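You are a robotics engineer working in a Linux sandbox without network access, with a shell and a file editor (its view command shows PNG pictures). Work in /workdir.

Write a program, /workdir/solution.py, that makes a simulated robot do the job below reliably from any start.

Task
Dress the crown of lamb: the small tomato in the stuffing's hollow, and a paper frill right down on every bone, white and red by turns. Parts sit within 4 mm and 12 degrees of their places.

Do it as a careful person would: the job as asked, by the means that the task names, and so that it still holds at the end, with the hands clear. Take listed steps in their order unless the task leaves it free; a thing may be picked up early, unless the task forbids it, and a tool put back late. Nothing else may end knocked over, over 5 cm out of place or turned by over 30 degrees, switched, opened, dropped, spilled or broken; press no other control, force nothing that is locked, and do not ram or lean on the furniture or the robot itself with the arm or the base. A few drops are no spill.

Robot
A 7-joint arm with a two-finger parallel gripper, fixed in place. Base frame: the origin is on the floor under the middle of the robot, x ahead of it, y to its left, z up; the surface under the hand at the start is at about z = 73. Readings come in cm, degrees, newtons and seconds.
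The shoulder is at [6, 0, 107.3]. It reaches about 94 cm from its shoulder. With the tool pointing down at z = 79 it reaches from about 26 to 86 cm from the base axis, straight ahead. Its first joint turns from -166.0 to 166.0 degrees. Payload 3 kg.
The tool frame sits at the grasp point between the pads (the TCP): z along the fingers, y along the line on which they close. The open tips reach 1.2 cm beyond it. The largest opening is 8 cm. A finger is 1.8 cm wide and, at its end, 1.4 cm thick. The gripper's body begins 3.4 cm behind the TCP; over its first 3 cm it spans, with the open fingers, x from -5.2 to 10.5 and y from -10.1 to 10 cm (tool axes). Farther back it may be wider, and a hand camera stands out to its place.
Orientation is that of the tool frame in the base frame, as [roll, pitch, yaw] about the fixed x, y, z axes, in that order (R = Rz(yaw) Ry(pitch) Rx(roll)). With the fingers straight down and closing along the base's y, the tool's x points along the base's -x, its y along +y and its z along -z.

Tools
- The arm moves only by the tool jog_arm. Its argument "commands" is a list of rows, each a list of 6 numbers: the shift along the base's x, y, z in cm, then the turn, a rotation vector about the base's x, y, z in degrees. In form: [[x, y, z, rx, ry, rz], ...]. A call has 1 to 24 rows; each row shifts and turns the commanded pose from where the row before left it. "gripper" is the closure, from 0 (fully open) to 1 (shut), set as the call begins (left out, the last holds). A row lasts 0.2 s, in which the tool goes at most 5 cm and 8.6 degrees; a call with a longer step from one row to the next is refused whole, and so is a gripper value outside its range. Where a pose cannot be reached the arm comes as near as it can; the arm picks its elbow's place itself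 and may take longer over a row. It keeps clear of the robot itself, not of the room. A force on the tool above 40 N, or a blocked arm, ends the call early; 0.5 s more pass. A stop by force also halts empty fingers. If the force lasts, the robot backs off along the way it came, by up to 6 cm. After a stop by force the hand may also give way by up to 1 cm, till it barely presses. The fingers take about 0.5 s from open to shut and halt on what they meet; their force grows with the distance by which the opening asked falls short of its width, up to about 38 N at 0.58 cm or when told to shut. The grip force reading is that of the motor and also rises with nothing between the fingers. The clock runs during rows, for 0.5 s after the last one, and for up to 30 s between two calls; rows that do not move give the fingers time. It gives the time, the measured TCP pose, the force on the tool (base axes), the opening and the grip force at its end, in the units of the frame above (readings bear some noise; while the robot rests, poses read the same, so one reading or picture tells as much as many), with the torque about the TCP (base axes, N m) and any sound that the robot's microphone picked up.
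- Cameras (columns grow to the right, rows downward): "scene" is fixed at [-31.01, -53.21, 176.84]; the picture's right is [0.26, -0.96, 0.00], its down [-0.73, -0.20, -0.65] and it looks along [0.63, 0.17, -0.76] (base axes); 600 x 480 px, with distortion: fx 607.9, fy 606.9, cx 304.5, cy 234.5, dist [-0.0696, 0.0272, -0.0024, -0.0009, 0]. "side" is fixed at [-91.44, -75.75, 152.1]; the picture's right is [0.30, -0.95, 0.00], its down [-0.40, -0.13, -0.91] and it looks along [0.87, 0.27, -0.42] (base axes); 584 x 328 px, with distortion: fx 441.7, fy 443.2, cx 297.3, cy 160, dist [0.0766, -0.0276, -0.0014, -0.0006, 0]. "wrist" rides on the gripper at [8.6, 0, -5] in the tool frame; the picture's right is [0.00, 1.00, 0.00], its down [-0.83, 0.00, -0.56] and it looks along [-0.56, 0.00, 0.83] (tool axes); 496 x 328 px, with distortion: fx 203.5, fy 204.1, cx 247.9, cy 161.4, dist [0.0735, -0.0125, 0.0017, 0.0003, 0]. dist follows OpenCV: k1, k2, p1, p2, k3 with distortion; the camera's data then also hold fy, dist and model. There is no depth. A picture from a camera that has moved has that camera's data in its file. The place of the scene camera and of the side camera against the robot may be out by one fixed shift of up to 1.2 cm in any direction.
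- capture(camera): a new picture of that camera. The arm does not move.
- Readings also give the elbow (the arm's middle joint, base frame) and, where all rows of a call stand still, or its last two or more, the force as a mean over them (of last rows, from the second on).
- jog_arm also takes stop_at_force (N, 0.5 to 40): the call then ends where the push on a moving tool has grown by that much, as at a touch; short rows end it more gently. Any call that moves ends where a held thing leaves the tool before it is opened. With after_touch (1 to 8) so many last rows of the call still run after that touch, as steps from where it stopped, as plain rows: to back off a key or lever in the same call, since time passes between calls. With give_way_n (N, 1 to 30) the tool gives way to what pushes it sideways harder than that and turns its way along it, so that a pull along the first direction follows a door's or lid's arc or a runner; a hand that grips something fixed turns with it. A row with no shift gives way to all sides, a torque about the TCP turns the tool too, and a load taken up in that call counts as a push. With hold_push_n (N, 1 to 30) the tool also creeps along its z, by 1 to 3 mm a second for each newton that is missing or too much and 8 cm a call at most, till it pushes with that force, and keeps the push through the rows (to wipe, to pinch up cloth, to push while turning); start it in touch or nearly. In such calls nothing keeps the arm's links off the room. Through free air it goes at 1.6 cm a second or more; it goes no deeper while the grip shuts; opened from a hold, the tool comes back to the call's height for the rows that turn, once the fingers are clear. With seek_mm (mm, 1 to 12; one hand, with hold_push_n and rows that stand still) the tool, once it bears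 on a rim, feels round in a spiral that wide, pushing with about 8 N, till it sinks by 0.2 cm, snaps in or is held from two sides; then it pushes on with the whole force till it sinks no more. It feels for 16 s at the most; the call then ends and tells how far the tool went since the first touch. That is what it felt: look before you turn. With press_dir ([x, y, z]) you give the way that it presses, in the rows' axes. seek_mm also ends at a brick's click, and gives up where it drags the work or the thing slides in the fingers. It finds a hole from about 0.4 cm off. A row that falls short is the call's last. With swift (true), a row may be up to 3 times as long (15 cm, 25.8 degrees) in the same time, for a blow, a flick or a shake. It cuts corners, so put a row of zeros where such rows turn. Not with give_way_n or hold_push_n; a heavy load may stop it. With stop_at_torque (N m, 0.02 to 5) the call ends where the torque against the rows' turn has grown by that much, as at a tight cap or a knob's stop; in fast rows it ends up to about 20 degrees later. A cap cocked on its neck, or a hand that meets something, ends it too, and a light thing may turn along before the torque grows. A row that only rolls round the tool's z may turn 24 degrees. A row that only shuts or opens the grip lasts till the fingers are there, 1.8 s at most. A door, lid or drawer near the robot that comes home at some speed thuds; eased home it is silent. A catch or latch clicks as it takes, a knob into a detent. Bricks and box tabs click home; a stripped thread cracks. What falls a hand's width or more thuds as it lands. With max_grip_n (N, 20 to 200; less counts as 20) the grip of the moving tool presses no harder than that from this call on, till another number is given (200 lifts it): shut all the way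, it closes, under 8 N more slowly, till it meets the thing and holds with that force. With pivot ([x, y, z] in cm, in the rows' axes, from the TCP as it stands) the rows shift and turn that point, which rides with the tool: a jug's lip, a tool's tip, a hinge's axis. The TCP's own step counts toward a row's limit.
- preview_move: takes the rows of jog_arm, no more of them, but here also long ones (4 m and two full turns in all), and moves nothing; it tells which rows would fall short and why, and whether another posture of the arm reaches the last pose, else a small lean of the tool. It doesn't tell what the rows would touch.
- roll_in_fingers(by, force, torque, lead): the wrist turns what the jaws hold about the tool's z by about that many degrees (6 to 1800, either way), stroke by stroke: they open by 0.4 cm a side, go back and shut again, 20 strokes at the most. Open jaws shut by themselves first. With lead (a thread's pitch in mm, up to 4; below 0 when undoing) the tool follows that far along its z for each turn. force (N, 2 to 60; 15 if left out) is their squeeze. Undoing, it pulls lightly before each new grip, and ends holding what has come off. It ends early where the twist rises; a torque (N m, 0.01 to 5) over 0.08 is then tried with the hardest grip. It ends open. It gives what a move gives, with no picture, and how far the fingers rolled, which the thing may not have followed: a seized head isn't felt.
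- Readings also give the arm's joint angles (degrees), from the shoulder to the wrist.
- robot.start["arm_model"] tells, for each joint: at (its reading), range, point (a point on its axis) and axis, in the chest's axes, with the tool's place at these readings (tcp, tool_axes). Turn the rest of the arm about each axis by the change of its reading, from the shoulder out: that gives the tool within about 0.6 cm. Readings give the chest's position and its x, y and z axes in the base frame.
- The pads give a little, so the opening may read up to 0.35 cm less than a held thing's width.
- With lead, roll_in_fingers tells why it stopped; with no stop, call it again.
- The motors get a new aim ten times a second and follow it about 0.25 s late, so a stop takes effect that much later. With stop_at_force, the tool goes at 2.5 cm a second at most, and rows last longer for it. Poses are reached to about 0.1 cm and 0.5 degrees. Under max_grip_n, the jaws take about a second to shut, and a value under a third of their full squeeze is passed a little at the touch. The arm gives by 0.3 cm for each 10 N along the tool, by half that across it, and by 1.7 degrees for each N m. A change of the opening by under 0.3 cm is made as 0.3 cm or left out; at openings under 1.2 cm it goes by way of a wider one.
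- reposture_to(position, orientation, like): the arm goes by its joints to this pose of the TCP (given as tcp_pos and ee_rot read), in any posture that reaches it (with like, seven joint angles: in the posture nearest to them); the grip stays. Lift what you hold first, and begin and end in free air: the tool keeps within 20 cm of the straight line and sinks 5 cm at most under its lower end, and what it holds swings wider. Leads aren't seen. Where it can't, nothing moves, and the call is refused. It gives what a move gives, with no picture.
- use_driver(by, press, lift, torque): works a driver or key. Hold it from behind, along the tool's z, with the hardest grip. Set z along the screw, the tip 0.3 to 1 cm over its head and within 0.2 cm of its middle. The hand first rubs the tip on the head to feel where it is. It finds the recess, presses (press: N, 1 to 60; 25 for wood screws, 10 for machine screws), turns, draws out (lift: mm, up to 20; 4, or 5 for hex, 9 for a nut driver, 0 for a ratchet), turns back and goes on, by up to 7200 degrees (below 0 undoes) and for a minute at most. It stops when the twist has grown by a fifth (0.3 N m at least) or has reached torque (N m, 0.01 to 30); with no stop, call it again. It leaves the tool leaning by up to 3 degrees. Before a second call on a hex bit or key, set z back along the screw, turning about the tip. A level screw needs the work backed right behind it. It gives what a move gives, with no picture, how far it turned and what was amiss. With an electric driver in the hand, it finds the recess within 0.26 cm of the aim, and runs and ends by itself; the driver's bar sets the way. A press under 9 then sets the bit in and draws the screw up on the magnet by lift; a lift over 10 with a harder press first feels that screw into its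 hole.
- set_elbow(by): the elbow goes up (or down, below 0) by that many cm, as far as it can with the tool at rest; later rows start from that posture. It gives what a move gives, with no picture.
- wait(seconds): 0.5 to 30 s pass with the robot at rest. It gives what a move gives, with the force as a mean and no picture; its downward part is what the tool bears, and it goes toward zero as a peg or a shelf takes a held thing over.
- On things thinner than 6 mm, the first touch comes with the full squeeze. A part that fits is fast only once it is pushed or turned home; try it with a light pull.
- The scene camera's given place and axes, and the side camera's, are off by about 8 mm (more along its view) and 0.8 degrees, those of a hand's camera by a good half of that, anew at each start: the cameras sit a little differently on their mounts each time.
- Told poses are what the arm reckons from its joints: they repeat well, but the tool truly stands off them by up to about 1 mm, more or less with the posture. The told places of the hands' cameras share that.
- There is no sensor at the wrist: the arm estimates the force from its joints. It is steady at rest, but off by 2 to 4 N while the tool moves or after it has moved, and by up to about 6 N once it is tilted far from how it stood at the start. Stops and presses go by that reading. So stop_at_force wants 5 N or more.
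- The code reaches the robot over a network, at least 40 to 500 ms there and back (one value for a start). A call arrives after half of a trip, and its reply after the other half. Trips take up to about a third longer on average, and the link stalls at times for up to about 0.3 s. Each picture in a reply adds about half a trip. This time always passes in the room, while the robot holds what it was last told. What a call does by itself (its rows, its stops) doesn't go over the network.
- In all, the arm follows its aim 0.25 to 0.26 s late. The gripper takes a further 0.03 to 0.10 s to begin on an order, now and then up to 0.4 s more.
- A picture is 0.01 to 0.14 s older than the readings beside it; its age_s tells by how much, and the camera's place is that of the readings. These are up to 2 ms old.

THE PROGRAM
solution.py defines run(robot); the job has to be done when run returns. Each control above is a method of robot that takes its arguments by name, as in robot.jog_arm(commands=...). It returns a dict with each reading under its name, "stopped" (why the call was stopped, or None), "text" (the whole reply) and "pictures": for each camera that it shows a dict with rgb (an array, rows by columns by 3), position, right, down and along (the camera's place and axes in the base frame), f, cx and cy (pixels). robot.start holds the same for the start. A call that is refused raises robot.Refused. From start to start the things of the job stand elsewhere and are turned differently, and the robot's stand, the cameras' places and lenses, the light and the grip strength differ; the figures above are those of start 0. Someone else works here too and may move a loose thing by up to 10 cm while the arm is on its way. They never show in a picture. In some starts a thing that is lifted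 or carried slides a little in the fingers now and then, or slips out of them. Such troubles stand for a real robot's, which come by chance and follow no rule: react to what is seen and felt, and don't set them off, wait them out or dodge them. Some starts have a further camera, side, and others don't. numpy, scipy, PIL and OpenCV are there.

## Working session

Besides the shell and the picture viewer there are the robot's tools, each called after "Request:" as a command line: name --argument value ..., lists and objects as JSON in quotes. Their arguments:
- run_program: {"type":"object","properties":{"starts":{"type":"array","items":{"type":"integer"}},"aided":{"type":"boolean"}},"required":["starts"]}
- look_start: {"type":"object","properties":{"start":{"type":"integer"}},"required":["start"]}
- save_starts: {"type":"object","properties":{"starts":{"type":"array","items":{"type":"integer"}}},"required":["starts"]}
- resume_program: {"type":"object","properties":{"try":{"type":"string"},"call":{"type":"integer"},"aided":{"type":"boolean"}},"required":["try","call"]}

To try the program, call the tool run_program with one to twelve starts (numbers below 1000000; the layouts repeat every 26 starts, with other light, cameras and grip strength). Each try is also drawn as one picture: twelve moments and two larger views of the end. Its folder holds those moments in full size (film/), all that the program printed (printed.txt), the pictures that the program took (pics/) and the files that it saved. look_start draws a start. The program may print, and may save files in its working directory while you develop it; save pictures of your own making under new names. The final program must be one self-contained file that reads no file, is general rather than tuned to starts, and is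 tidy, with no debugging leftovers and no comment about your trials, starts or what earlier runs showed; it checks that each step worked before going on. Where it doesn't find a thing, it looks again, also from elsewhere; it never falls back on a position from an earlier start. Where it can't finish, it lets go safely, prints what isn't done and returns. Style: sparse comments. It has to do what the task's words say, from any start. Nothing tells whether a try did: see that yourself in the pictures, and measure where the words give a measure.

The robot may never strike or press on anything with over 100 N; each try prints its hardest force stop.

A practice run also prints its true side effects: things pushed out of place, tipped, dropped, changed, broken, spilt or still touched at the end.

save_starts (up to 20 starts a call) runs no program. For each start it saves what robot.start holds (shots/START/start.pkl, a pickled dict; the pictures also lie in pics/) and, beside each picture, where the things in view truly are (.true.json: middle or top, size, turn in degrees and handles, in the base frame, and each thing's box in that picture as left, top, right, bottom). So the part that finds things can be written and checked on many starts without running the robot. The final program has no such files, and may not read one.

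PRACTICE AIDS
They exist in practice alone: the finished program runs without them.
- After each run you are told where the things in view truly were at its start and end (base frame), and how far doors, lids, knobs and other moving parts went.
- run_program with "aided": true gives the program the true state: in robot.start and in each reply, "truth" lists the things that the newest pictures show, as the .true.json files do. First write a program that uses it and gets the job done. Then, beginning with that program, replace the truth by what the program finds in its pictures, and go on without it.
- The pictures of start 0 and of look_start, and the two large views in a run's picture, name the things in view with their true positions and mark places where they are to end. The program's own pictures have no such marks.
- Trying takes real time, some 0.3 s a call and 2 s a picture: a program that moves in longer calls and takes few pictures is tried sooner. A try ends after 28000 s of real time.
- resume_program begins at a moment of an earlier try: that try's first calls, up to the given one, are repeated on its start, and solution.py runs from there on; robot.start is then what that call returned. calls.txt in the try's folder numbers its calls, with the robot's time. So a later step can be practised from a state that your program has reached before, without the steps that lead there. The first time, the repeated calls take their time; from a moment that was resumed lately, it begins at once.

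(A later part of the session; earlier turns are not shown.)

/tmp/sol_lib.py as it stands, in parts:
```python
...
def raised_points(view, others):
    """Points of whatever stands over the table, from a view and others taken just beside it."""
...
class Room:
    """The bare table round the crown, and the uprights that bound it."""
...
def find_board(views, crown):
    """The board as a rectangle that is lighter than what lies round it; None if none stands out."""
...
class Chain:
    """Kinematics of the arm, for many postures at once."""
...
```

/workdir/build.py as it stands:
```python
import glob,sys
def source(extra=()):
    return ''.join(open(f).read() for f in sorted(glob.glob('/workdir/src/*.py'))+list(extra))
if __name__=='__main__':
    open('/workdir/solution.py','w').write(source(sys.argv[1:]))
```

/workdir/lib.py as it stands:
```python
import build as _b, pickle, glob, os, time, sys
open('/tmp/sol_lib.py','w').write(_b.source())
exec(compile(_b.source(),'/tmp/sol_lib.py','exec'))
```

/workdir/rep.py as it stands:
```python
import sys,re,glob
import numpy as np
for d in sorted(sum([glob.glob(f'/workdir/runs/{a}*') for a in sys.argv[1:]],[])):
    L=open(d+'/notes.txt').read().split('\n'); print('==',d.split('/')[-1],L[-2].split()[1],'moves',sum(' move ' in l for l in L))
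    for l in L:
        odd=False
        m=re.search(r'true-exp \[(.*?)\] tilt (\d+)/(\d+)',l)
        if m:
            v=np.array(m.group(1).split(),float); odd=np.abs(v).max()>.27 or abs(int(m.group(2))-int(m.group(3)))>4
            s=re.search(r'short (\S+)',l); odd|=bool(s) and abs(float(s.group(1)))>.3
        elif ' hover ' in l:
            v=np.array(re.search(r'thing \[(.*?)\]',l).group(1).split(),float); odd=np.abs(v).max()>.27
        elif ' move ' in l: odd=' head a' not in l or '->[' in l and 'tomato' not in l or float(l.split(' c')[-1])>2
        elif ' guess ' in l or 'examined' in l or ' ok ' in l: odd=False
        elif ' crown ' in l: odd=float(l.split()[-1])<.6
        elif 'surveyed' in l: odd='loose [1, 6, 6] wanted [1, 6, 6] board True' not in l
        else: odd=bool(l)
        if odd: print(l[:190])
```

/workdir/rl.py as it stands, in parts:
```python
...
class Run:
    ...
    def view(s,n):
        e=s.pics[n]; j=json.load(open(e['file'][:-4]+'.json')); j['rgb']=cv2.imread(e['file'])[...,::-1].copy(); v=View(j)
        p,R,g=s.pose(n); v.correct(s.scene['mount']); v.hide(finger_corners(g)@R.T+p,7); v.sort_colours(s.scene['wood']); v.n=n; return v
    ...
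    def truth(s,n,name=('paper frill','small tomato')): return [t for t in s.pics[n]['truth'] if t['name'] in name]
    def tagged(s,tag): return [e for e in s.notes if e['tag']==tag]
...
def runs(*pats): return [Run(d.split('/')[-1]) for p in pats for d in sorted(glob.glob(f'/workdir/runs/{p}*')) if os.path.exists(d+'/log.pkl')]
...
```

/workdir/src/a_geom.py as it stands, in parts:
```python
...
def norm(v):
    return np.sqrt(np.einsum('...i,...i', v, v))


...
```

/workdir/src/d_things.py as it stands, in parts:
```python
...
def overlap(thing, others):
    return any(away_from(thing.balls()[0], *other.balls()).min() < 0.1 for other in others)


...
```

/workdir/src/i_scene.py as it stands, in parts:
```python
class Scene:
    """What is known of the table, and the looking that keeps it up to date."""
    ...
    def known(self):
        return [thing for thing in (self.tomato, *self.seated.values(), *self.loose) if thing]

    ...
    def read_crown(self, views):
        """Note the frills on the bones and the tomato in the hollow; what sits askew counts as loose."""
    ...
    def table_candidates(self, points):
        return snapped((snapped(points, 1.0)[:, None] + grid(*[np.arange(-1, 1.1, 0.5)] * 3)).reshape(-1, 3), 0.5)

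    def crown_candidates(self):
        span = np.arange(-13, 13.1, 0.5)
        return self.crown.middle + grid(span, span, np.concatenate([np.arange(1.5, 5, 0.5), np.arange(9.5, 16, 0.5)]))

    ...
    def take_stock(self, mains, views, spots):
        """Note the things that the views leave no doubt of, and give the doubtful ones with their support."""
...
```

Request:
run_program --starts '[10,11,13,14,15,16,17,2]' --aided true

```text
start 10: the program ran to its end; ended at 660 s after 340 calls; force stops 0; side effects: none; picture: runs/019_start10/film.png
truly, at the start (base frame, cm): paper frill middle [14.9, 39.9, 75.4], turned 32.0 degrees; paper frill middle [22.6, 75.1, 76.4], turned 136.0 degrees; paper frill middle [18.5, 62.9, 76.4], turned 136.0 degrees; paper frill middle [26.6, 71.2, 76.4], turned 136.0 degrees; paper frill middle [26.0, 44.1, 75.4], turned 32.0 degrees; paper frill middle [30.6, 67.3, 76.4], turned 136.0 degrees; paper frill middle [16.8, 69.4, 76.4], turned 172.0 degrees; paper frill middle [28.5, 80.8, 76.4], turned 25.0 degrees; paper frill middle [22.5, 67.0, 76.4], turned 136.0 degrees; paper frill middle [30.6, 75.3, 76.4], turned 136.0 degrees; paper frill middle [36.2, 62.9, 75.4], turned 45.0 degrees; paper frill middle [36.9, 71.9, 76.4], turned -127.0 degrees; small tomato middle [43.6, 27.7, 74.8], turned 155.0 degrees
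truly, at the end (base frame, cm): paper frill middle [55.8, 48.4, 86.7], turned 70.0 degrees; paper frill middle [49.9, 58.4, 86.7], turned -1.0 degrees; paper frill middle [39.7, 52.6, 86.7], turned -170.0 degrees; paper frill middle [41.9, 56.4, 86.7], turned 168.0 degrees; paper frill middle [42.0, 44.6, 86.7], turned 112.0 degrees; paper frill middle [39.8, 48.4, 86.7], turned 60.0 degrees; paper frill middle [53.6, 56.4, 86.7], turned 117.0 degrees; paper frill middle [55.7, 52.8, 86.7], turned 1.0 degrees; paper frill middle [45.6, 58.6, 86.7], turned 130.0 degrees; paper frill middle [45.7, 42.6, 86.7], turned -72.0 degrees; paper frill middle [49.9, 42.5, 86.7], turned 52.0 degrees; paper frill middle [53.7, 44.7, 86.7], turned 83.0 degrees; small tomato middle [47.8, 50.6, 83.9], turned -160.0 degrees; lamb crown roast middle [47.7, 50.6, 80.5], turned -45.0 degrees; serving platter middle [47.7, 50.6, 74.0], turned 135.0 degrees; crown roast leaflet middle [62.2, 72.0, 86.3], turned -42.0 degrees
The crown is dressed.

start 11: the program ran to its end; ended at 575 s after 343 calls; force stops 0; side effects: none; picture: runs/019_start11/film.png
truly, at the start (base frame, cm): paper frill middle [54.9, 26.4, 76.4], turned 90.0 degrees; paper frill middle [66.5, 26.4, 76.4], turned 90.0 degrees; paper frill middle [54.9, 20.8, 76.4], turned 90.0 degrees; paper frill middle [66.5, 20.8, 76.4], turned 90.0 degrees; paper frill middle [41.5, 4.5, 75.4], turned 84.0 degrees; paper frill middle [66.5, 15.2, 76.4], turned 90.0 degrees; paper frill middle [60.7, 26.4, 76.4], turned 90.0 degrees; paper frill middle [59.6, 35.0, 75.4], turned -46.0 degrees; paper frill middle [60.7, 20.8, 76.4], turned 90.0 degrees; paper frill middle [72.3, 20.9, 76.4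], turned 90.0 degrees; paper frill middle [60.7, 15.2, 76.4], turned 90.0 degrees; paper frill middle [72.3, 15.3, 76.4], turned 90.0 degrees; small tomato middle [47.1, -19.0, 74.8], turned 0.0 degrees
truly, at the end (base frame, cm): paper frill middle [60.3, 4.1, 86.7], turned 144.0 degrees; paper frill middle [64.5, -11.3, 86.7], turned 129.0 degrees; paper frill middle [68.7, 4.1, 86.7], turned -88.0 degrees; paper frill middle [64.5, 5.3, 86.7], turned 121.0 degrees; paper frill middle [56.2, -3.1, 86.7], turned 165.0 degrees; paper frill middle [57.3, -7.1, 86.7], turned 133.0 degrees; paper frill middle [72.8, -2.9, 86.7], turned 61.0 degrees; paper frill middle [57.5, 1.0, 86.7], turned -76.0 degrees; paper frill middle [60.4, -10.2, 86.7], turned 83.0 degrees; paper frill middle [71.7, -7.1, 86.7], turned 47.0 degrees; paper frill middle [68.6, -10.2, 86.7], turned 145.0 degrees; paper frill middle [71.7, 1.2, 86.7], turned -16.0 degrees; small tomato middle [64.6, -3.0, 83.9], turned 30.0 degrees; lamb crown roast middle [64.5, -3.0, 80.5], turned -90.0 degrees; serving platter middle [64.5, -3.0, 74.0], turned 90.0 degrees; crown roast leaflet middle [89.2, 15.3, 86.3], turned -90.0 degrees
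The crown is dressed.

start 13: the program ran to its end; ended at 830 s after 414 calls; force stops 0; side effects: none; picture: runs/019_start13/film.png
truly, at the start (base frame, cm): paper frill middle [53.1, 37.5, 76.4], turned 34.0 degrees; paper frill middle [66.4, 37.6, 76.4], turned 90.0 degrees; paper frill middle [54.8, 32.0, 76.4], turned 90.0 degrees; paper frill middle [66.4, 32.0, 76.4], turned 90.0 degrees; paper frill middle [42.1, 23.0, 75.4], turned -62.0 degrees; paper frill middle [66.4, 26.4, 76.4], turned 90.0 degrees; paper frill middle [60.6, 37.6, 76.4], turned 90.0 degrees; paper frill middle [77.2, 41.7, 75.4], turned 159.0 degrees; paper frill middle [60.6, 32.0, 76.4], turned 90.0 degrees; paper frill middle [72.2, 32.0, 76.4], turned 90.0 degrees; paper frill middle [61.1, 24.0, 76.4], turned 54.0 degrees; paper frill middle [72.2, 26.4, 76.4], turned 90.0 degrees; small tomato middle [46.4, -5.9, 74.8], turned 119.0 degrees
truly, at the end (base frame, cm): paper frill middle [71.7, 11.1, 86.7], turned 9.0 degrees; paper frill middle [60.3, 14.1, 86.7], turned 152.0 degrees; paper frill middle [64.4, 15.3, 86.7], turned 113.0 degrees; paper frill middle [68.6, -0.2, 86.7], turned 152.0 degrees; paper frill middle [57.3, 2.8, 86.7], turned -138.0 degrees; paper frill middle [60.3, -0.2, 86.7], turned 102.0 degrees; paper frill middle [64.4, -1.3, 86.7], turned 114.0 degrees; paper frill middle [56.2, 7.0, 86.7], turned -148.0 degrees; paper frill middle [71.7, 2.8, 86.7], turned 49.0 degrees; paper frill middle [68.5, 14.1, 86.7], turned 98.0 degrees; paper frill middle [57.4, 11.2, 86.7], turned 18.0 degrees; paper frill middle [72.7, 6.9, 86.7], turned 76.0 degrees; small tomato middle [64.3, 7.0, 83.9], turned -64.0 degrees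; lamb crown roast middle [64.5, 7.0, 80.5], turned -90.0 degrees; serving platter middle [64.5, 7.0, 74.0], turned 90.0 degrees; crown roast leaflet middle [91.2, 21.6, 86.3], turned -91.0 degrees
Looking again: a thing is no longer where it was.
The crown is dressed.

start 14: the program ran to its end; ended at 622 s after 352 calls; force stops 0; side effects: none; picture: runs/019_start14/film.png
truly, at the start (base frame, cm): paper frill middle [52.3, 37.3, 76.4], turned 88.0 degrees; paper frill middle [63.9, 36.9, 76.4], turned 88.0 degrees; paper frill middle [49.4, 31.5, 76.4], turned 165.0 degrees; paper frill middle [63.7, 31.3, 76.4], turned 88.0 degrees; paper frill middle [53.1, 23.7, 76.4], turned 19.0 degrees; paper frill middle [63.5, 25.7, 76.4], turned 88.0 degrees; paper frill middle [65.5, 45.0, 75.4], turned 71.0 degrees; paper frill middle [79.0, 39.3, 75.4], turned 124.0 degrees; paper frill middle [57.9, 31.5, 76.4], turned 88.0 degrees; paper frill middle [69.5, 31.0, 76.4], turned 88.0 degrees; paper frill middle [57.7, 25.9, 76.4], turned 88.0 degrees; paper frill middle [69.2, 25.4, 76.4], turned 88.0 degrees; small tomato middle [63.3, -13.2, 74.8], turned 115.0 degrees; frill board middle [60.8, 31.4, 74.3], turned -92.0 degrees; lamb crown roast middle [64.5, 7.0, 80.5], turned -90.0 degrees; serving platter middle [64.5, 7.0, 74.0], turned 90.0 degrees
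truly, at the end (base frame, cm): paper frill middle [60.4, 14.2, 86.7], turned 132.0 degrees; paper frill middle [64.6, -1.3, 86.7], turned 118.0 degrees; paper frill middle [68.7, -0.2, 86.7], turned 121.0 degrees; paper frill middle [57.3, 3.0, 86.7], turned -25.0 degrees; paper frill middle [68.7, 14.2, 86.7], turned -115.0 degrees; paper frill middle [71.7, 2.9, 86.7], turned 66.0 degrees; paper frill middle [56.3, 6.9, 86.7], turned 43.0 degrees; paper frill middle [57.4, 11.2, 86.7], turned -56.0 degrees; paper frill middle [60.4, -0.2, 86.7], turned 82.0 degrees; paper frill middle [64.6, 15.3, 86.7], turned 127.0 degrees; paper frill middle [72.8, 7.0, 86.7], turned -59.0 degrees; paper frill middle [71.7, 11.1, 86.7], turned 81.0 degrees; small tomato middle [64.6, 6.9, 83.9], turned 93.0 degrees; lamb crown roast middle [64.5, 7.0, 80.5], turned -90.0 degrees; serving platter middle [64.5, 7.0, 74.0], turned 90.0 degrees; crown roast leaflet middle [91.2, 12.2, 86.3], turned -95.0 degrees
The crown is dressed.

start 15: the program ran to its end; ended at 727 s after 373 calls; force stops 0; side effects: none; picture: runs/019_start15/film.png
truly, at the start (base frame, cm): paper frill middle [54.6, 27.9, 76.4], turned 92.0 degrees; paper frill middle [66.2, 28.4, 76.4], turned 92.0 degrees; paper frill middle [54.8, 22.3, 76.4], turned 92.0 degrees; paper frill middle [66.4, 22.8, 76.4], turned 92.0 degrees; paper frill middle [53.8, 10.9, 74.1], turned 168.0 degrees; paper frill middle [65.3, 17.8, 76.4], turned 48.0 degrees; paper frill middle [60.4, 28.1, 76.4], turned 92.0 degrees; paper frill middle [70.6, 35.4, 75.4], turned -160.0 degrees; paper frill middle [60.6, 22.5, 76.4], turned 92.0 degrees; paper frill middle [72.2, 23.0, 76.4], turned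 92.0 degrees; paper frill middle [60.8, 16.9, 76.4], turned 92.0 degrees; paper frill middle [72.4, 17.4, 76.4], turned 92.0 degrees; small tomato middle [56.7, -22.7, 74.8], turned 108.0 degrees; lamb crown roast middle [64.5, -3.0, 80.5], turned -90.0 degrees; drip cup middle [53.7, -31.1, 74.8], turned 90.0 degrees; serving platter middle [64.5, -3.0, 74.0], turned 90.0 degrees
truly, at the end (base frame, cm): paper frill middle [71.7, -7.1, 86.7], turned 55.0 degrees; paper frill middle [68.7, 4.1, 86.7], turned 167.0 degrees; paper frill middle [64.4, -11.2, 86.7], turned 4.0 degrees; paper frill middle [68.7, -10.1, 86.7], turned 154.0 degrees; paper frill middle [57.3, 1.1, 86.7], turned -104.0 degrees; paper frill middle [72.8, -3.0, 86.7], turned 34.0 degrees; paper frill middle [57.3, -7.2, 86.7], turned 128.0 degrees; paper frill middle [56.2, -3.1, 86.7], turned 162.0 degrees; paper frill middle [71.7, 1.1, 86.7], turned 69.0 degrees; paper frill middle [60.4, 4.2, 86.7], turned 169.0 degrees; paper frill middle [64.5, 5.3, 86.7], turned 86.0 degrees; paper frill middle [60.4, -10.2, 86.7], turned 106.0 degrees; small tomato middle [64.5, -2.9, 83.9], turned 86.0 degrees; lamb crown roast middle [64.5, -3.0, 80.5], turned -90.0 degrees; serving platter middle [64.5, -3.0, 74.0], turned 90.0 degrees; crown roast leaflet middle [91.6, -1.5, 86.3], turned -93.0 degrees
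The crown is dressed.

start 16: the program ran to its end; ended at 1309 s after 689 calls; force stops 0; side effects: none; picture: runs/019_start16/film.png
truly, at the start (base frame, cm): paper frill middle [53.5, 22.2, 76.4], turned 88.0 degrees; paper frill middle [70.1, 28.9, 75.4], turned 67.0 degrees; paper frill middle [53.3, 16.6, 76.4], turned 88.0 degrees; paper frill middle [64.9, 16.3, 76.4], turned 88.0 degrees; paper frill middle [53.1, 11.0, 76.4], turned 88.0 degrees; paper frill middle [64.7, 10.7, 76.4], turned 88.0 degrees; paper frill middle [59.3, 30.6, 75.4], turned -13.0 degrees; paper frill middle [77.6, 27.8, 75.4], turned -3.0 degrees; paper frill middle [59.1, 16.4, 76.4], turned 88.0 degrees; paper frill middle [70.7, 16.1, 76.4], turned 88.0 degrees; paper frill middle [57.9, 9.0, 76.4], turned 118.0 degrees; paper frill middle [70.5, 10.5, 76.4], turned 88.0 degrees; small tomato middle [55.9, -27.6, 74.8], turned 57.0 degrees; lamb crown roast middle [64.5, -8.0, 80.5], turned -90.0 degrees; serving platter middle [64.5, -8.0, 74.0], turned 90.0 degrees; drip cup middle [53.7, -36.1, 74.8], turned 90.0 degrees
truly, at the end (base frame, cm): paper frill middle [56.3, -7.9, 86.7], turned 82.0 degrees; paper frill middle [57.4, -3.8, 86.7], turned 40.0 degrees; paper frill middle [68.7, -0.9, 86.7], turned -54.0 degrees; paper frill middle [71.6, -12.1, 86.7], turned -164.0 degrees; paper frill middle [68.7, -15.1, 86.7], turned -165.0 degrees; paper frill middle [71.7, -3.9, 86.7], turned 66.0 degrees; paper frill middle [60.4, -0.8, 86.7], turned -126.0 degrees; paper frill middle [57.4, -12.1, 86.7], turned 40.0 degrees; paper frill middle [72.8, -8.1, 86.7], turned 163.0 degrees; paper frill middle [64.5, -16.1, 86.7], turned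 127.0 degrees; paper frill middle [60.4, -15.0, 86.7], turned -161.0 degrees; paper frill middle [64.6, 0.3, 86.7], turned 140.0 degrees; small tomato middle [64.6, -8.0, 83.9], turned -154.0 degrees; lamb crown roast middle [64.5, -8.0, 80.5], turned -90.0 degrees; serving platter middle [64.5, -8.0, 74.0], turned 90.0 degrees; crown roast leaflet middle [92.2, 7.6, 86.3], turned -87.0 degrees
Looking again: no free way leads there.
The crown is dressed.

start 17: the program ran to its end; ended at 760 s after 453 calls; force stops 0; side effects: none; picture: runs/019_start17/film.png
truly, at the start (base frame, cm): paper frill middle [28.2, 61.1, 76.4], turned 135.0 degrees; paper frill middle [36.3, 69.3, 76.4], turned 135.0 degrees; paper frill middle [31.2, 34.9, 75.4], turned 82.0 degrees; paper frill middle [40.3, 65.4, 76.4], turned 135.0 degrees; paper frill middle [36.1, 53.2, 76.4], turned 135.0 degrees; paper frill middle [44.3, 61.5, 76.4], turned 135.0 degrees; paper frill middle [32.2, 65.2, 76.4], turned 135.0 degrees; paper frill middle [41.6, 80.5, 75.4], turned 93.0 degrees; paper frill middle [36.2, 61.3, 76.4], turned 135.0 degrees; paper frill middle [46.5, 75.7, 75.4], turned -16.0 degrees; paper frill middle [40.2, 57.3, 76.4], turned 135.0 degrees; paper frill middle [48.4, 65.6, 76.4], turned 135.0 degrees; small tomato middle [65.0, 27.5, 74.8], turned 154.0 degrees; lamb crown roast middle [58.3, 47.0, 80.5], turned -45.0 degrees; frill board middle [38.3, 63.3, 74.3], turned -45.0 degrees; serving platter middle [58.3, 47.0, 74.0], turned 135.0 degrees
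truly, at the end (base frame, cm): paper frill middle [64.1, 52.9, 86.7], turned -70.0 degrees; paper frill middle [66.2, 49.0, 86.7], turned 60.0 degrees; paper frill middle [56.2, 55.0, 86.7], turned -120.0 degrees; paper frill middle [64.1, 41.2, 86.7], turned -177.0 degrees; paper frill middle [60.5, 39.0, 86.7], turned 130.0 degrees; paper frill middle [52.4, 52.8, 86.7], turned -178.0 degrees; paper frill middle [66.3, 44.8, 86.7], turned 88.0 degrees; paper frill middle [60.4, 54.9, 86.7], turned -12.0 degrees; paper frill middle [52.4, 41.2, 86.7], turned 127.0 degrees; paper frill middle [50.3, 45.0, 86.7], turned 59.0 degrees; paper frill middle [50.3, 49.1, 86.7], turned -171.0 degrees; paper frill middle [56.1, 39.0, 86.7], turned 119.0 degrees; small tomato middle [58.2, 46.9, 83.9], turned -169.0 degrees; lamb crown roast middle [58.3, 47.0, 80.5], turned -45.0 degrees; serving platter middle [58.3, 47.0, 74.0], turned 135.0 degrees; heater rod middle [85.0, 30.3, 81.3], turned 135.0 degrees
Looking again: the arm was stopped on its way.
The crown is dressed.

start 2: the program ran to its end; ended at 623 s after 372 calls; force stops 0; side effects: none; picture: runs/019_start2/film.png
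truly, at the start (base frame, cm): paper frill middle [26.3, 65.3, 76.4], turned 135.0 degrees; paper frill middle [34.5, 73.5, 76.4], turned 135.0 degrees; paper frill middle [30.3, 61.4, 76.4], turned 135.0 degrees; paper frill middle [38.5, 69.6, 76.4], turned 135.0 degrees; paper frill middle [31.4, 50.8, 75.4], turned -174.0 degrees; paper frill middle [42.4, 65.6, 76.4], turned 135.0 degrees; paper frill middle [30.4, 69.4, 76.4], turned 135.0 degrees; paper frill middle [33.2, 80.7, 75.4], turned 161.0 degrees; paper frill middle [35.6, 66.2, 76.4], turned 4.0 degrees; paper frill middle [42.6, 73.7, 76.4], turned 135.0 degrees; paper frill middle [37.1, 58.0, 76.4], turned 85.0 degrees; paper frill middle [46.5, 69.7, 76.4], turned 135.0 degrees; small tomato middle [43.6, 31.0, 74.8], turned 37.0 degrees; drip cup middle [67.0, 23.0, 74.8], turned 135.0 degrees; drip cup middle [72.1, 18.0, 74.8], turned 135.0 degrees; drip cup middle [77.1, 13.0, 74.8], turned 135.0 degrees
truly, at the end (base frame, cm): paper frill middle [48.9, 44.7, 86.7], turned -136.0 degrees; paper frill middle [52.7, 42.6, 86.7], turned 171.0 degrees; paper frill middle [57.0, 42.6, 86.7], turned 137.0 degrees; paper frill middle [46.8, 48.5, 86.7], turned -135.0 degrees; paper frill middle [60.6, 56.5, 86.7], turned -161.0 degrees; paper frill middle [60.6, 44.7, 86.7], turned 156.0 degrees; paper frill middle [62.8, 48.3, 86.7], turned -4.0 degrees; paper frill middle [56.8, 58.5, 86.7], turned 54.0 degrees; paper frill middle [52.7, 58.5, 86.7], turned 148.0 degrees; paper frill middle [62.7, 52.8, 86.7], turned -167.0 degrees; paper frill middle [46.8, 52.6, 86.7], turned 152.0 degrees; paper frill middle [48.9, 56.4, 86.7], turned 119.0 degrees; small tomato middle [54.9, 50.4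, 83.9], turned 157.0 degrees; lamb crown roast middle [54.8, 50.6, 80.5], turned -45.0 degrees; serving platter middle [54.8, 50.6, 74.0], turned 135.0 degrees; crown roast leaflet middle [67.3, 76.9, 86.3], turned -44.0 degrees
The crown is dressed.
```

```bash
cd /workdir; python rep.py 019 | grep -v "row 1[0-9]: the force"
```

```text
== 019_start10 t656/666 moves 13
== 019_start11 t572/643 moves 13
== 019_start13 t825/801 moves 14
  75 t146/161 hover thing [-4.66  3.8   0.09] seen [-4.66  3.8   0.09] share 0.0 fill -1.0
  75 t148/161 TROUBLE a thing is no longer where it was
== 019_start14 t619/643 moves 13
 226 t407/439 hover thing [0.05 0.31 0.  ] seen [0.05 0.22 0.  ] share 0.47 fill 1.0
 285 t508/541 hover thing [-0.06  0.31  0.  ] seen [-0.05  0.18  0.  ] share 0.48 fill 0.97
 290 t514/545 gripped true-exp [-0.28  0.    0.08] tilt 0/0 gap 2.41 f 13.0
== 019_start15 t723/718 moves 14
 199 t391/419 move white [53.7 11.1 74.1] ax[ 0.21 -0.97  0.12] head a-90 t7/7 ->[ 39.2 -31.5  74.2] c4.7
 238 t471/485 entered true-exp [-0.28  0.01 -0.06] tilt 16/16 gap 2.4 f 7.9
== 019_start16 t1305/1138 moves 13
 216 t404/402 TROUBLE no free way leads there
 656 t1242/1094 move red [77.7 27.9 75.4] ax[-0. -0.  1.] head a-38 t38/44 ->7 c2.1
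== 019_start17 t756/783 moves 15
   call 278 jog_arm stopped in row 7: the held thing left the tool;  at [41.89, 62.34, 90.56] ['heard: thud']
 276 t477/541 TROUBLE the arm was stopped on its way
 355 t584/628 surveyed loose [0, 0, 3] wanted [0, 0, 3] board True clutter 643
 398 t656/703 move red [51.5 61.  74.1] ax[-0.9   0.42  0.12] skew-13 a65 t18/65 ->[60.2  6.9 75.6] c4.5
== 019_start2 t620/668 moves 14
  93 t142/176 move tomato [54.5 50.5 83.9] ax[0. 0. 1.] head a0 t0/0 ->[54.7 50.5 84.1] c3.4
```

```bash
cd /workdir && awk '$1>=205 && $1<=520' runs/019_start16/notes.txt | grep -v " ok " | cut -c1-150 | head -40; echo; awk '$1>=70 && $1<=125' runs/019_start2/notes.txt | grep -v guess | cut -c1-130; grep -h "gripped.*gap 4" runs/019*/notes.txt | sed 's/.*gap//' | tr '\n' ';'; grep -h "ok tomato" runs/019*/notes.txt | grep -v "share 0.0 \|share 0 " | sed 's/.*share//' | tr '\n' ';'; grep -h "ok stands" runs/019*/notes.txt | awk '{print $NF}' | sort -n | head -5 | tr '\n' ' '
```

```text
 207 t386/390   examined white [ 63.  -43.2  75.9] [ 0.03  0.41 -0.91] 0.23
 214 t398/398   examined white [ 62.7 -44.   76.9] [ 0.01 -0.   -1.  ] 0.21
 216 t404/402 TROUBLE no free way leads there
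 230 t433/423 crown [64.59 -7.88 -0.25 64.59 -7.9 ] [ 0.13 -0.32 -0.34  0.29 -0.33 -0.3 ] 0.81
 279 t494/480   guess white [ 71.3 -37.8  77.3] [ 0.23 -0.67 -0.71] share 0.42
 279 t494/482   guess red [78.2 28.5 76.1] [-0.47 -0.56  0.68] share 0.65
 279 t494/482   guess red [70.9 10.8 76.4] [ 0.  0. -1.] share 0.53
 279 t494/484   guess white [53.8  4.7 76.5] [ 0.12  0.01 -0.99] share 0.51
 293 t533/507   examined white [ 72.4 -38.7  74.9] [-0.4   0.12  0.91] 0.25
 301 t551/518   examined white [ 60.5 -43.6  77. ] [-0.38 -0.03 -0.92] 0.25
 307 t559/525   examined white [ 62.4 -50.9  76.7] [ 0.37  0.35 -0.86] 0.23
 315 t574/535   examined white [ 70.4 -51.2  76. ] [ 0.22  0.15 -0.96] 0.21
 321 t586/543   examined white [ 62.6 -49.4  75.8] [-0.68  0.36  0.64] 0.23
 335 t618/562   examined white [ 61.9 -43.9  77.3] [0.36 0.5  0.79] 0.25
 360 t652/599   guess white [53.8  4.7 76.5] [ 0.12  0.01 -0.99] share 0.51
 367 t683/615   examined white [84.2 -3.8 74.8] [ 0.06 -0.67 -0.74] 0.25
 383 t717/635   examined white [ 62.6 -51.1  74. ] [-0.14 -0.18  0.97] 0.22
 389 t729/643   examined white [ 62.7 -58.5  74. ] [-0.29 -0.16  0.94] 0.22
 413 t758/675   guess white [ 71.5 -37.8  77.4] [ 0.08 -0.6  -0.8 ] share 0.44
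 413 t758/675 surveyed loose [1, 6, 6] wanted [1, 6, 6] board True clutter 1082
 413 t758/676 move tomato [ 56.  -27.6  74.9] ax[0. 0. 1.] head a0 t0/0 ->[64.6 -7.9 84.1] c1.3
 417 t781/686 hover thing [0.1  0.03 0.05] seen [ 0.13 -0.01  0.06] share 0.69 fill 0.79
 422 t788/690 gripped true-exp [-0.11 -0.01  0.03] tilt 1/0 gap 4.41 f 3.0
 426 t801/701 arrived true-exp [-0.11 -0.01  0.06] tilt 1/0 gap 4.41 f 3.1
 444 t834/722 crown [64.58 -7.9  -0.24 64.58 -7.92] [ 0.12 -0.32 -0.34  0.29 -0.33 -0.3 ] 0.8
 444 t834/736 move white [59.2 16.5 76.4] ax[ 0. -0.  1.] head a0 t0/16 ->0 c0.0
 447 t852/744 hover thing [0.08 0.15 0.  ] seen [0.02 0.06 0.  ] share 0.6 fill 0.91
 452 t859/748 gripped true-exp [-0.11  0.    0.02] tilt 0/0 gap 2.39 f 8.2
 460 t877/767 arrived true-exp [-0.18  0.02  0.04] tilt 16/16 gap 2.39 f 7.7
 462 t880/770 entered true-exp [-0.12  0.02  0.02] tilt 16/16 gap 2.39 f 8.0
 466 t886/775 left true-exp [ 0.04 -0.08  0.  ] tilt 16/16 gap 3.59 f 0.1
 466 t886/783 move white [53.2 11.1 76.4] ax[-0. -0.  1.] head a10 t10/12 ->10 c0.0
 469 t898/789 hover thing [0.14 0.06 0.  ] seen [0.14 0.04 0.  ] share 0.43 fill 0.98
 474 t905/793 gripped true-exp [-0.07 -0.04  0.02] tilt 0/0 gap 2.41 f 10.4
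 479 t917/803 arrived true-exp [ 0.05 -0.02  0.03] tilt 16/16 gap 2.41 f 9.8
 481 t919/806 entered true-exp [ 0.07 -0.02  0.07] tilt 16/16 gap 2.41 f 10.3
 485 t926/812 left true-exp [-0.04 -0.02  0.  ] tilt 16/16 gap 3.63 f 0.1
 485 t926/817 move white [53.4 16.7 76.4] ax[-0. -0.  1.] head a10 t10/13 ->2 c0.0
 488 t937/823 hover thing [0.09 0.08 0.  ] seen [0.14 0.14 0.  ] share 0.56 fill 1.0
 491 t942/826 gripped true-exp [ 0.02 -0.02  0.01] tilt 0/0 gap 2.39 f 8.1

  72 t102/139 gripped true-exp [ 0.08  0.03 -0.02] tilt 0/0 gap 4.44 f 2.1
  76 t112/150 arrived true-exp [ 0.07  0.01 -0.01] tilt 1/0 gap 4.44 f 2.9
  93 t142/175 crown [54.7  50.53 15.06 54.68 50.52] [ 0.27  0.18  0.86 -0.46  0.15 -0.37] 0.73
  93 t142/175  ok tomato share 0.77 off [-0.22 -0.06  0.01]
  93 t142/176 move tomato [54.5 50.5 83.9] ax[0. 0. 1.] head a0 t0/0 ->[54.7 50.5 84.1] c3.4
  97 t152/182 hover thing [-0.03 -0.03  0.01] seen [-0.23 -0.04  0.01] share 0.52 fill 0.59
 102 t158/187 gripped true-exp [-0.1   0.04  0.08] tilt 1/0 gap 4.44 f 2.3
 106 t164/192 arrived true-exp [-0.12 -0.04  0.03] tilt 1/0 gap 4.44 f 2.4
 124 t192/214 crown [54.69 50.53 15.09 54.67 50.51] [ 0.27  0.17  0.87 -0.46  0.15 -0.37] 0.73
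 124 t192/214  ok tomato share 0.77 off [ 0.02 -0.14  0.01]
 124 t192/248 move white [30.1 61.3 76.4] ax[ 0. -0.  1.] head a0 t0/16 ->9 c0.0
 4.38 f 3.1; 4.4 f 3.2; 4.43 f 2.8; 4.37 f 3.0; 4.38 f 2.3; 4.41 f 3.0; 4.37 f 3.1; 4.44 f 2.1; 4.44 f 2.3; 0.91 off [ 0.08  0.03 -0.02]; 0.93 off [0.1  0.02 0.08]; 0.93 off [ 0.08 -0.02  0.01]; 0.9 off [ 0.1  -0.03  0.1 ]; 0.86 off [-0.14  0.01 -0.01]; 0.89 off [-0.16 -0.09  0.1 ]; 0.89 off [-0.02 -0.09  0.03]; 0.91 off [ 0.05 -0.1   0.15]; 0.85 off [-0.1   0.06  0.07]; 0.89 off [-0.06  0.04  0.16]; 0.84 off [0.09 0.02 0.01]; 0.87 off [0.13 0.   0.07]; 0.89 off [-0.04 -0.13  0.03]; 0.88 off [-0.02 -0.14  0.06]; 0.94 off [-0.05 -0.15  0.11]; 0.77 off [-0.22 -0.06  0.01]; 0.77 off [ 0.02 -0.14  0.01]; 0.83 off [ 0.09 -0.14  0.1 ];1.09 1.09 1.12 1.13 1.14 
```

```bash
cd /workdir && cat > t_sv.py <<'E'
from rl import *
import lib
def scene_for(r,k=0):
    n0=r.tagged('crown')[k]['pic']; CV=[r.view(n) for n in [n for n in r.pics if n<=n0][-6:]]; V=[r.view(n) for n in [n for n in r.pics if n>n0][:24]]
    sc=Scene.__new__(Scene); sc.crown=r.crown; sc.loose=[]; sc.play=.2; sc.chain=Chain(r.start); sc.clutter=None
    sc.room=Room(CV if k==0 else [r.view(n) for n in list(r.pics)[:6]],r.crown,sc.chain.shoulder); sc.read_crown(CV)
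    pts=np.concatenate([raised_points(V[i],V[i+1:i+3]) for i in range(0,24,3)])
    T={tuple(t['centre']):t for v in V+CV for t in r.truth(v.n)}
    return sc,CV,V,pts,list(T.values())
if __name__=='__main__':
  for r in runs(*sys.argv[1:]):
    sc,CV,V,pts,T=scene_for(r); M=V[::3]; t0=time.time()
    sc.board=find_board(M,sc.crown); G=sc.take_stock(M,V,sc.table_candidates(pts)); G+=sc.take_stock(CV,CV,sc.crown_candidates())
    G=sorted(G,key=lambda p:-p[1]); o=[]; worst=0
    for t in T:
        c=np.array(t['centre']); d=[norm(f.middle-c) for f in sc.known()]
        if min(d)<.5: worst=max(worst,min(d)); continue
        k=[i for i,(g,s) in enumerate(G) if norm(g.middle-c)<3]
        rank=sum(not overlap(g,sc.known()) for g,s in G[:k[0]] if g.colour==G[k[0]][0].colour) if k else None
        o.append(f"{c} t{t['tilt']} near{min(d):.1f} "+(f"guess#{rank} {G[k[0]][0].colour} {G[k[0]][1]:.2f} d{norm(G[k[0]][0].middle-c):.1f} ax{G[k[0]][0].axis.round(1)}" if k else 'MISSED'))
    print(r.d[-11:],f'{time.time()-t0:.0f}s',len(sc.loose),f'{worst:.2f}',' | '.join(o),flush=True)
E
(python t_sv.py 016 017 > /tmp/o1.txt &  python t_sv.py 019 > /tmp/o2.txt; wait); cat /tmp/o1.txt /tmp/o2.txt; head -12 runs/019_start16/notes.txt | cut -c1-120
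```

```text
/016_start0 11s 13 0.18 
/016_start9 13s 13 0.30 
/017_start2 12s 12 0.21 [33.2 80.7 75.4] t0 near7.4 guess#0 red 0.85 d0.2 ax[-0. -0.  1.]
/017_start3 12s 13 0.32 
/017_start4 13s 13 0.28 
/017_start5 12s 13 0.23 
/017_start6 12s 12 0.37 [77.7 19.1 74.1] t83 near6.5 guess#0 red 0.76 d0.1 ax[0.9 0.4 0.1]
/017_start7 10s 13 0.08 
/017_start8 11s 11 0.21 [74.3 50.  76.4] t0 near5.6 guess#0 red 0.89 d0.1 ax[-0. -0.  1.] | [57.9 35.1 74.1] t83 near10.6 guess#0 white 0.86 d0.1 ax[-0.1 -1.   0.1]
019_start10 11s 13 0.19 
019_start11 14s 12 0.26 [66.5 20.8 76.4] t0 near5.5 guess#0 red 0.78 d0.5 ax[-0.1 -0.   1. ]
019_start13 11s 12 0.18 [77.2 41.7 75.4] t0 near10.9 guess#0 red 0.84 d0.2 ax[-0. -0.  1.]
019_start14 11s 12 0.32 [79.  39.3 75.4] t0 near12.5 guess#0 red 0.81 d0.3 ax[-0. -0.  1.]
019_start15 12s 11 0.18 [53.8 10.9 74.1] t83 near9.6 guess#0 white 0.80 d0.2 ax[ 0.2 -1.   0.1] | [65.3 17.8 76.4] t0 near4.6 guess#0 red 0.61 d0.7 ax[ 0.1 -0.   1. ]
019_start16 12s 12 0.18 [59.3 30.6 75.4] t0 near10.1 guess#15 white 0.24 d1.5 ax[-0.3 -0.8  0.5]
019_start17 13s 12 0.25 [41.6 80.5 75.4] t0 near6.9 guess#0 red 0.86 d0.2 ax[0. 0. 1.]
/019_start2 12s 13 0.25 
  13 t22/19 crown [64.59 -7.89 -0.26 64.59 -7.91] [ 0.12 -0.32 -0.33  0.29 -0.33 -0.3 ] 0.8
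  13 t22/23  ok tomato share 0 off [0. 0. 0.]
  62 t83/85  ok board score 0.84
  62 t83/113   guess red [78.2 28.5 76.1] [-0.48 -0.56  0.67] share 0.6
  62 t83/113   guess red [70.5 10.6 77.1] [ 0.21  0.16 -0.96] share 0.51
  62 t83/118   guess white [54.   4.6 76.6] [ 0.16 -0.05 -0.99] share 0.51
  62 t83/118   guess white [54.7  3.6 77. ] [ 0.11 -0.21  0.97] share 0.44
  86 t148/159   examined white [ 61.7 -49.9  77.1] [ 0.37  0.67 -0.65] 0.25
  93 t162/169   examined white [ 54.7 -43.2  74.6] [0.08 0.77 0.64] 0.21
 105 t181/185   examined white [ 63.1 -42.6  75.1] [ 0.4  -0.56 -0.72] 0.23
 118 t217/210   examined white [ 60.4 -51.1  76.8] [ 0.41 -0.38 -0.83] 0.21
 143 t250/237  ok board score 0.88
```

```bash
cd /workdir && ls && wc -l src/*.py && cat build.py ed.py lib.py
```

```text
build.py
calib.pkl
data.py
dev
ed.py
lay.py
lib.py
mont.py
old
p1.txt
p2.txt
pics
rep.py
rl.py
runs
shots
solution.py
src
start0
t_b2.py
t_board.py
t_col.py
t_crown.py
t_dress.py
t_fr.py
t_plan.py
t_room.py
t_room2.py
t_shape.py
t_so.py
t_st.py
t_stereo.py
t_stock.py
t_sv.py
t_tom.py
t_tom2.py
t_white.py
t_why.py
t_x.py
v
  120 src/a_geom.py
  162 src/b_view.py
  170 src/c_crown.py
  209 src/d_things.py
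  143 src/e_room.py
   77 src/f_chain.py
  103 src/g_space.py
  107 src/h_arm.py
  279 src/i_scene.py
  163 src/j_plan.py
  170 src/k_job.py
 1703 total
import glob,sys
def source(extra=()):
    return ''.join(open(f).read() for f in sorted(glob.glob('/workdir/src/*.py'))+list(extra))
if __name__=='__main__':
    open('/workdir/solution.py','w').write(source(sys.argv[1:]))
A,B,C,D,R,F,G,H,I,J,K=['/workdir/src/'+n+'.py' for n in('a_geom','b_view','c_crown','d_things','e_room','f_chain','g_space','h_arm','i_scene','j_plan','k_job')]
def sub(p,a,b,n=1):
    s=open(p).read(); assert s.count(a)>=1,(p,a); assert n==0 or s.count(a)==n,(p,a,s.count(a)); open(p,'w').write(s.replace(a,b))
def span(p,a,b,new):
    s=open(p).read(); assert s.count(a)==1,(a,s.count(a)); i=s.index(a); j=s.index(b,i+1) if b else len(s); open(p,'w').write(s[:i]+new+s[j:])
import build as _b, pickle, glob, os, time, sys
open('/tmp/sol_lib.py','w').write(_b.source())
exec(compile(_b.source(),'/tmp/sol_lib.py','exec'))
```

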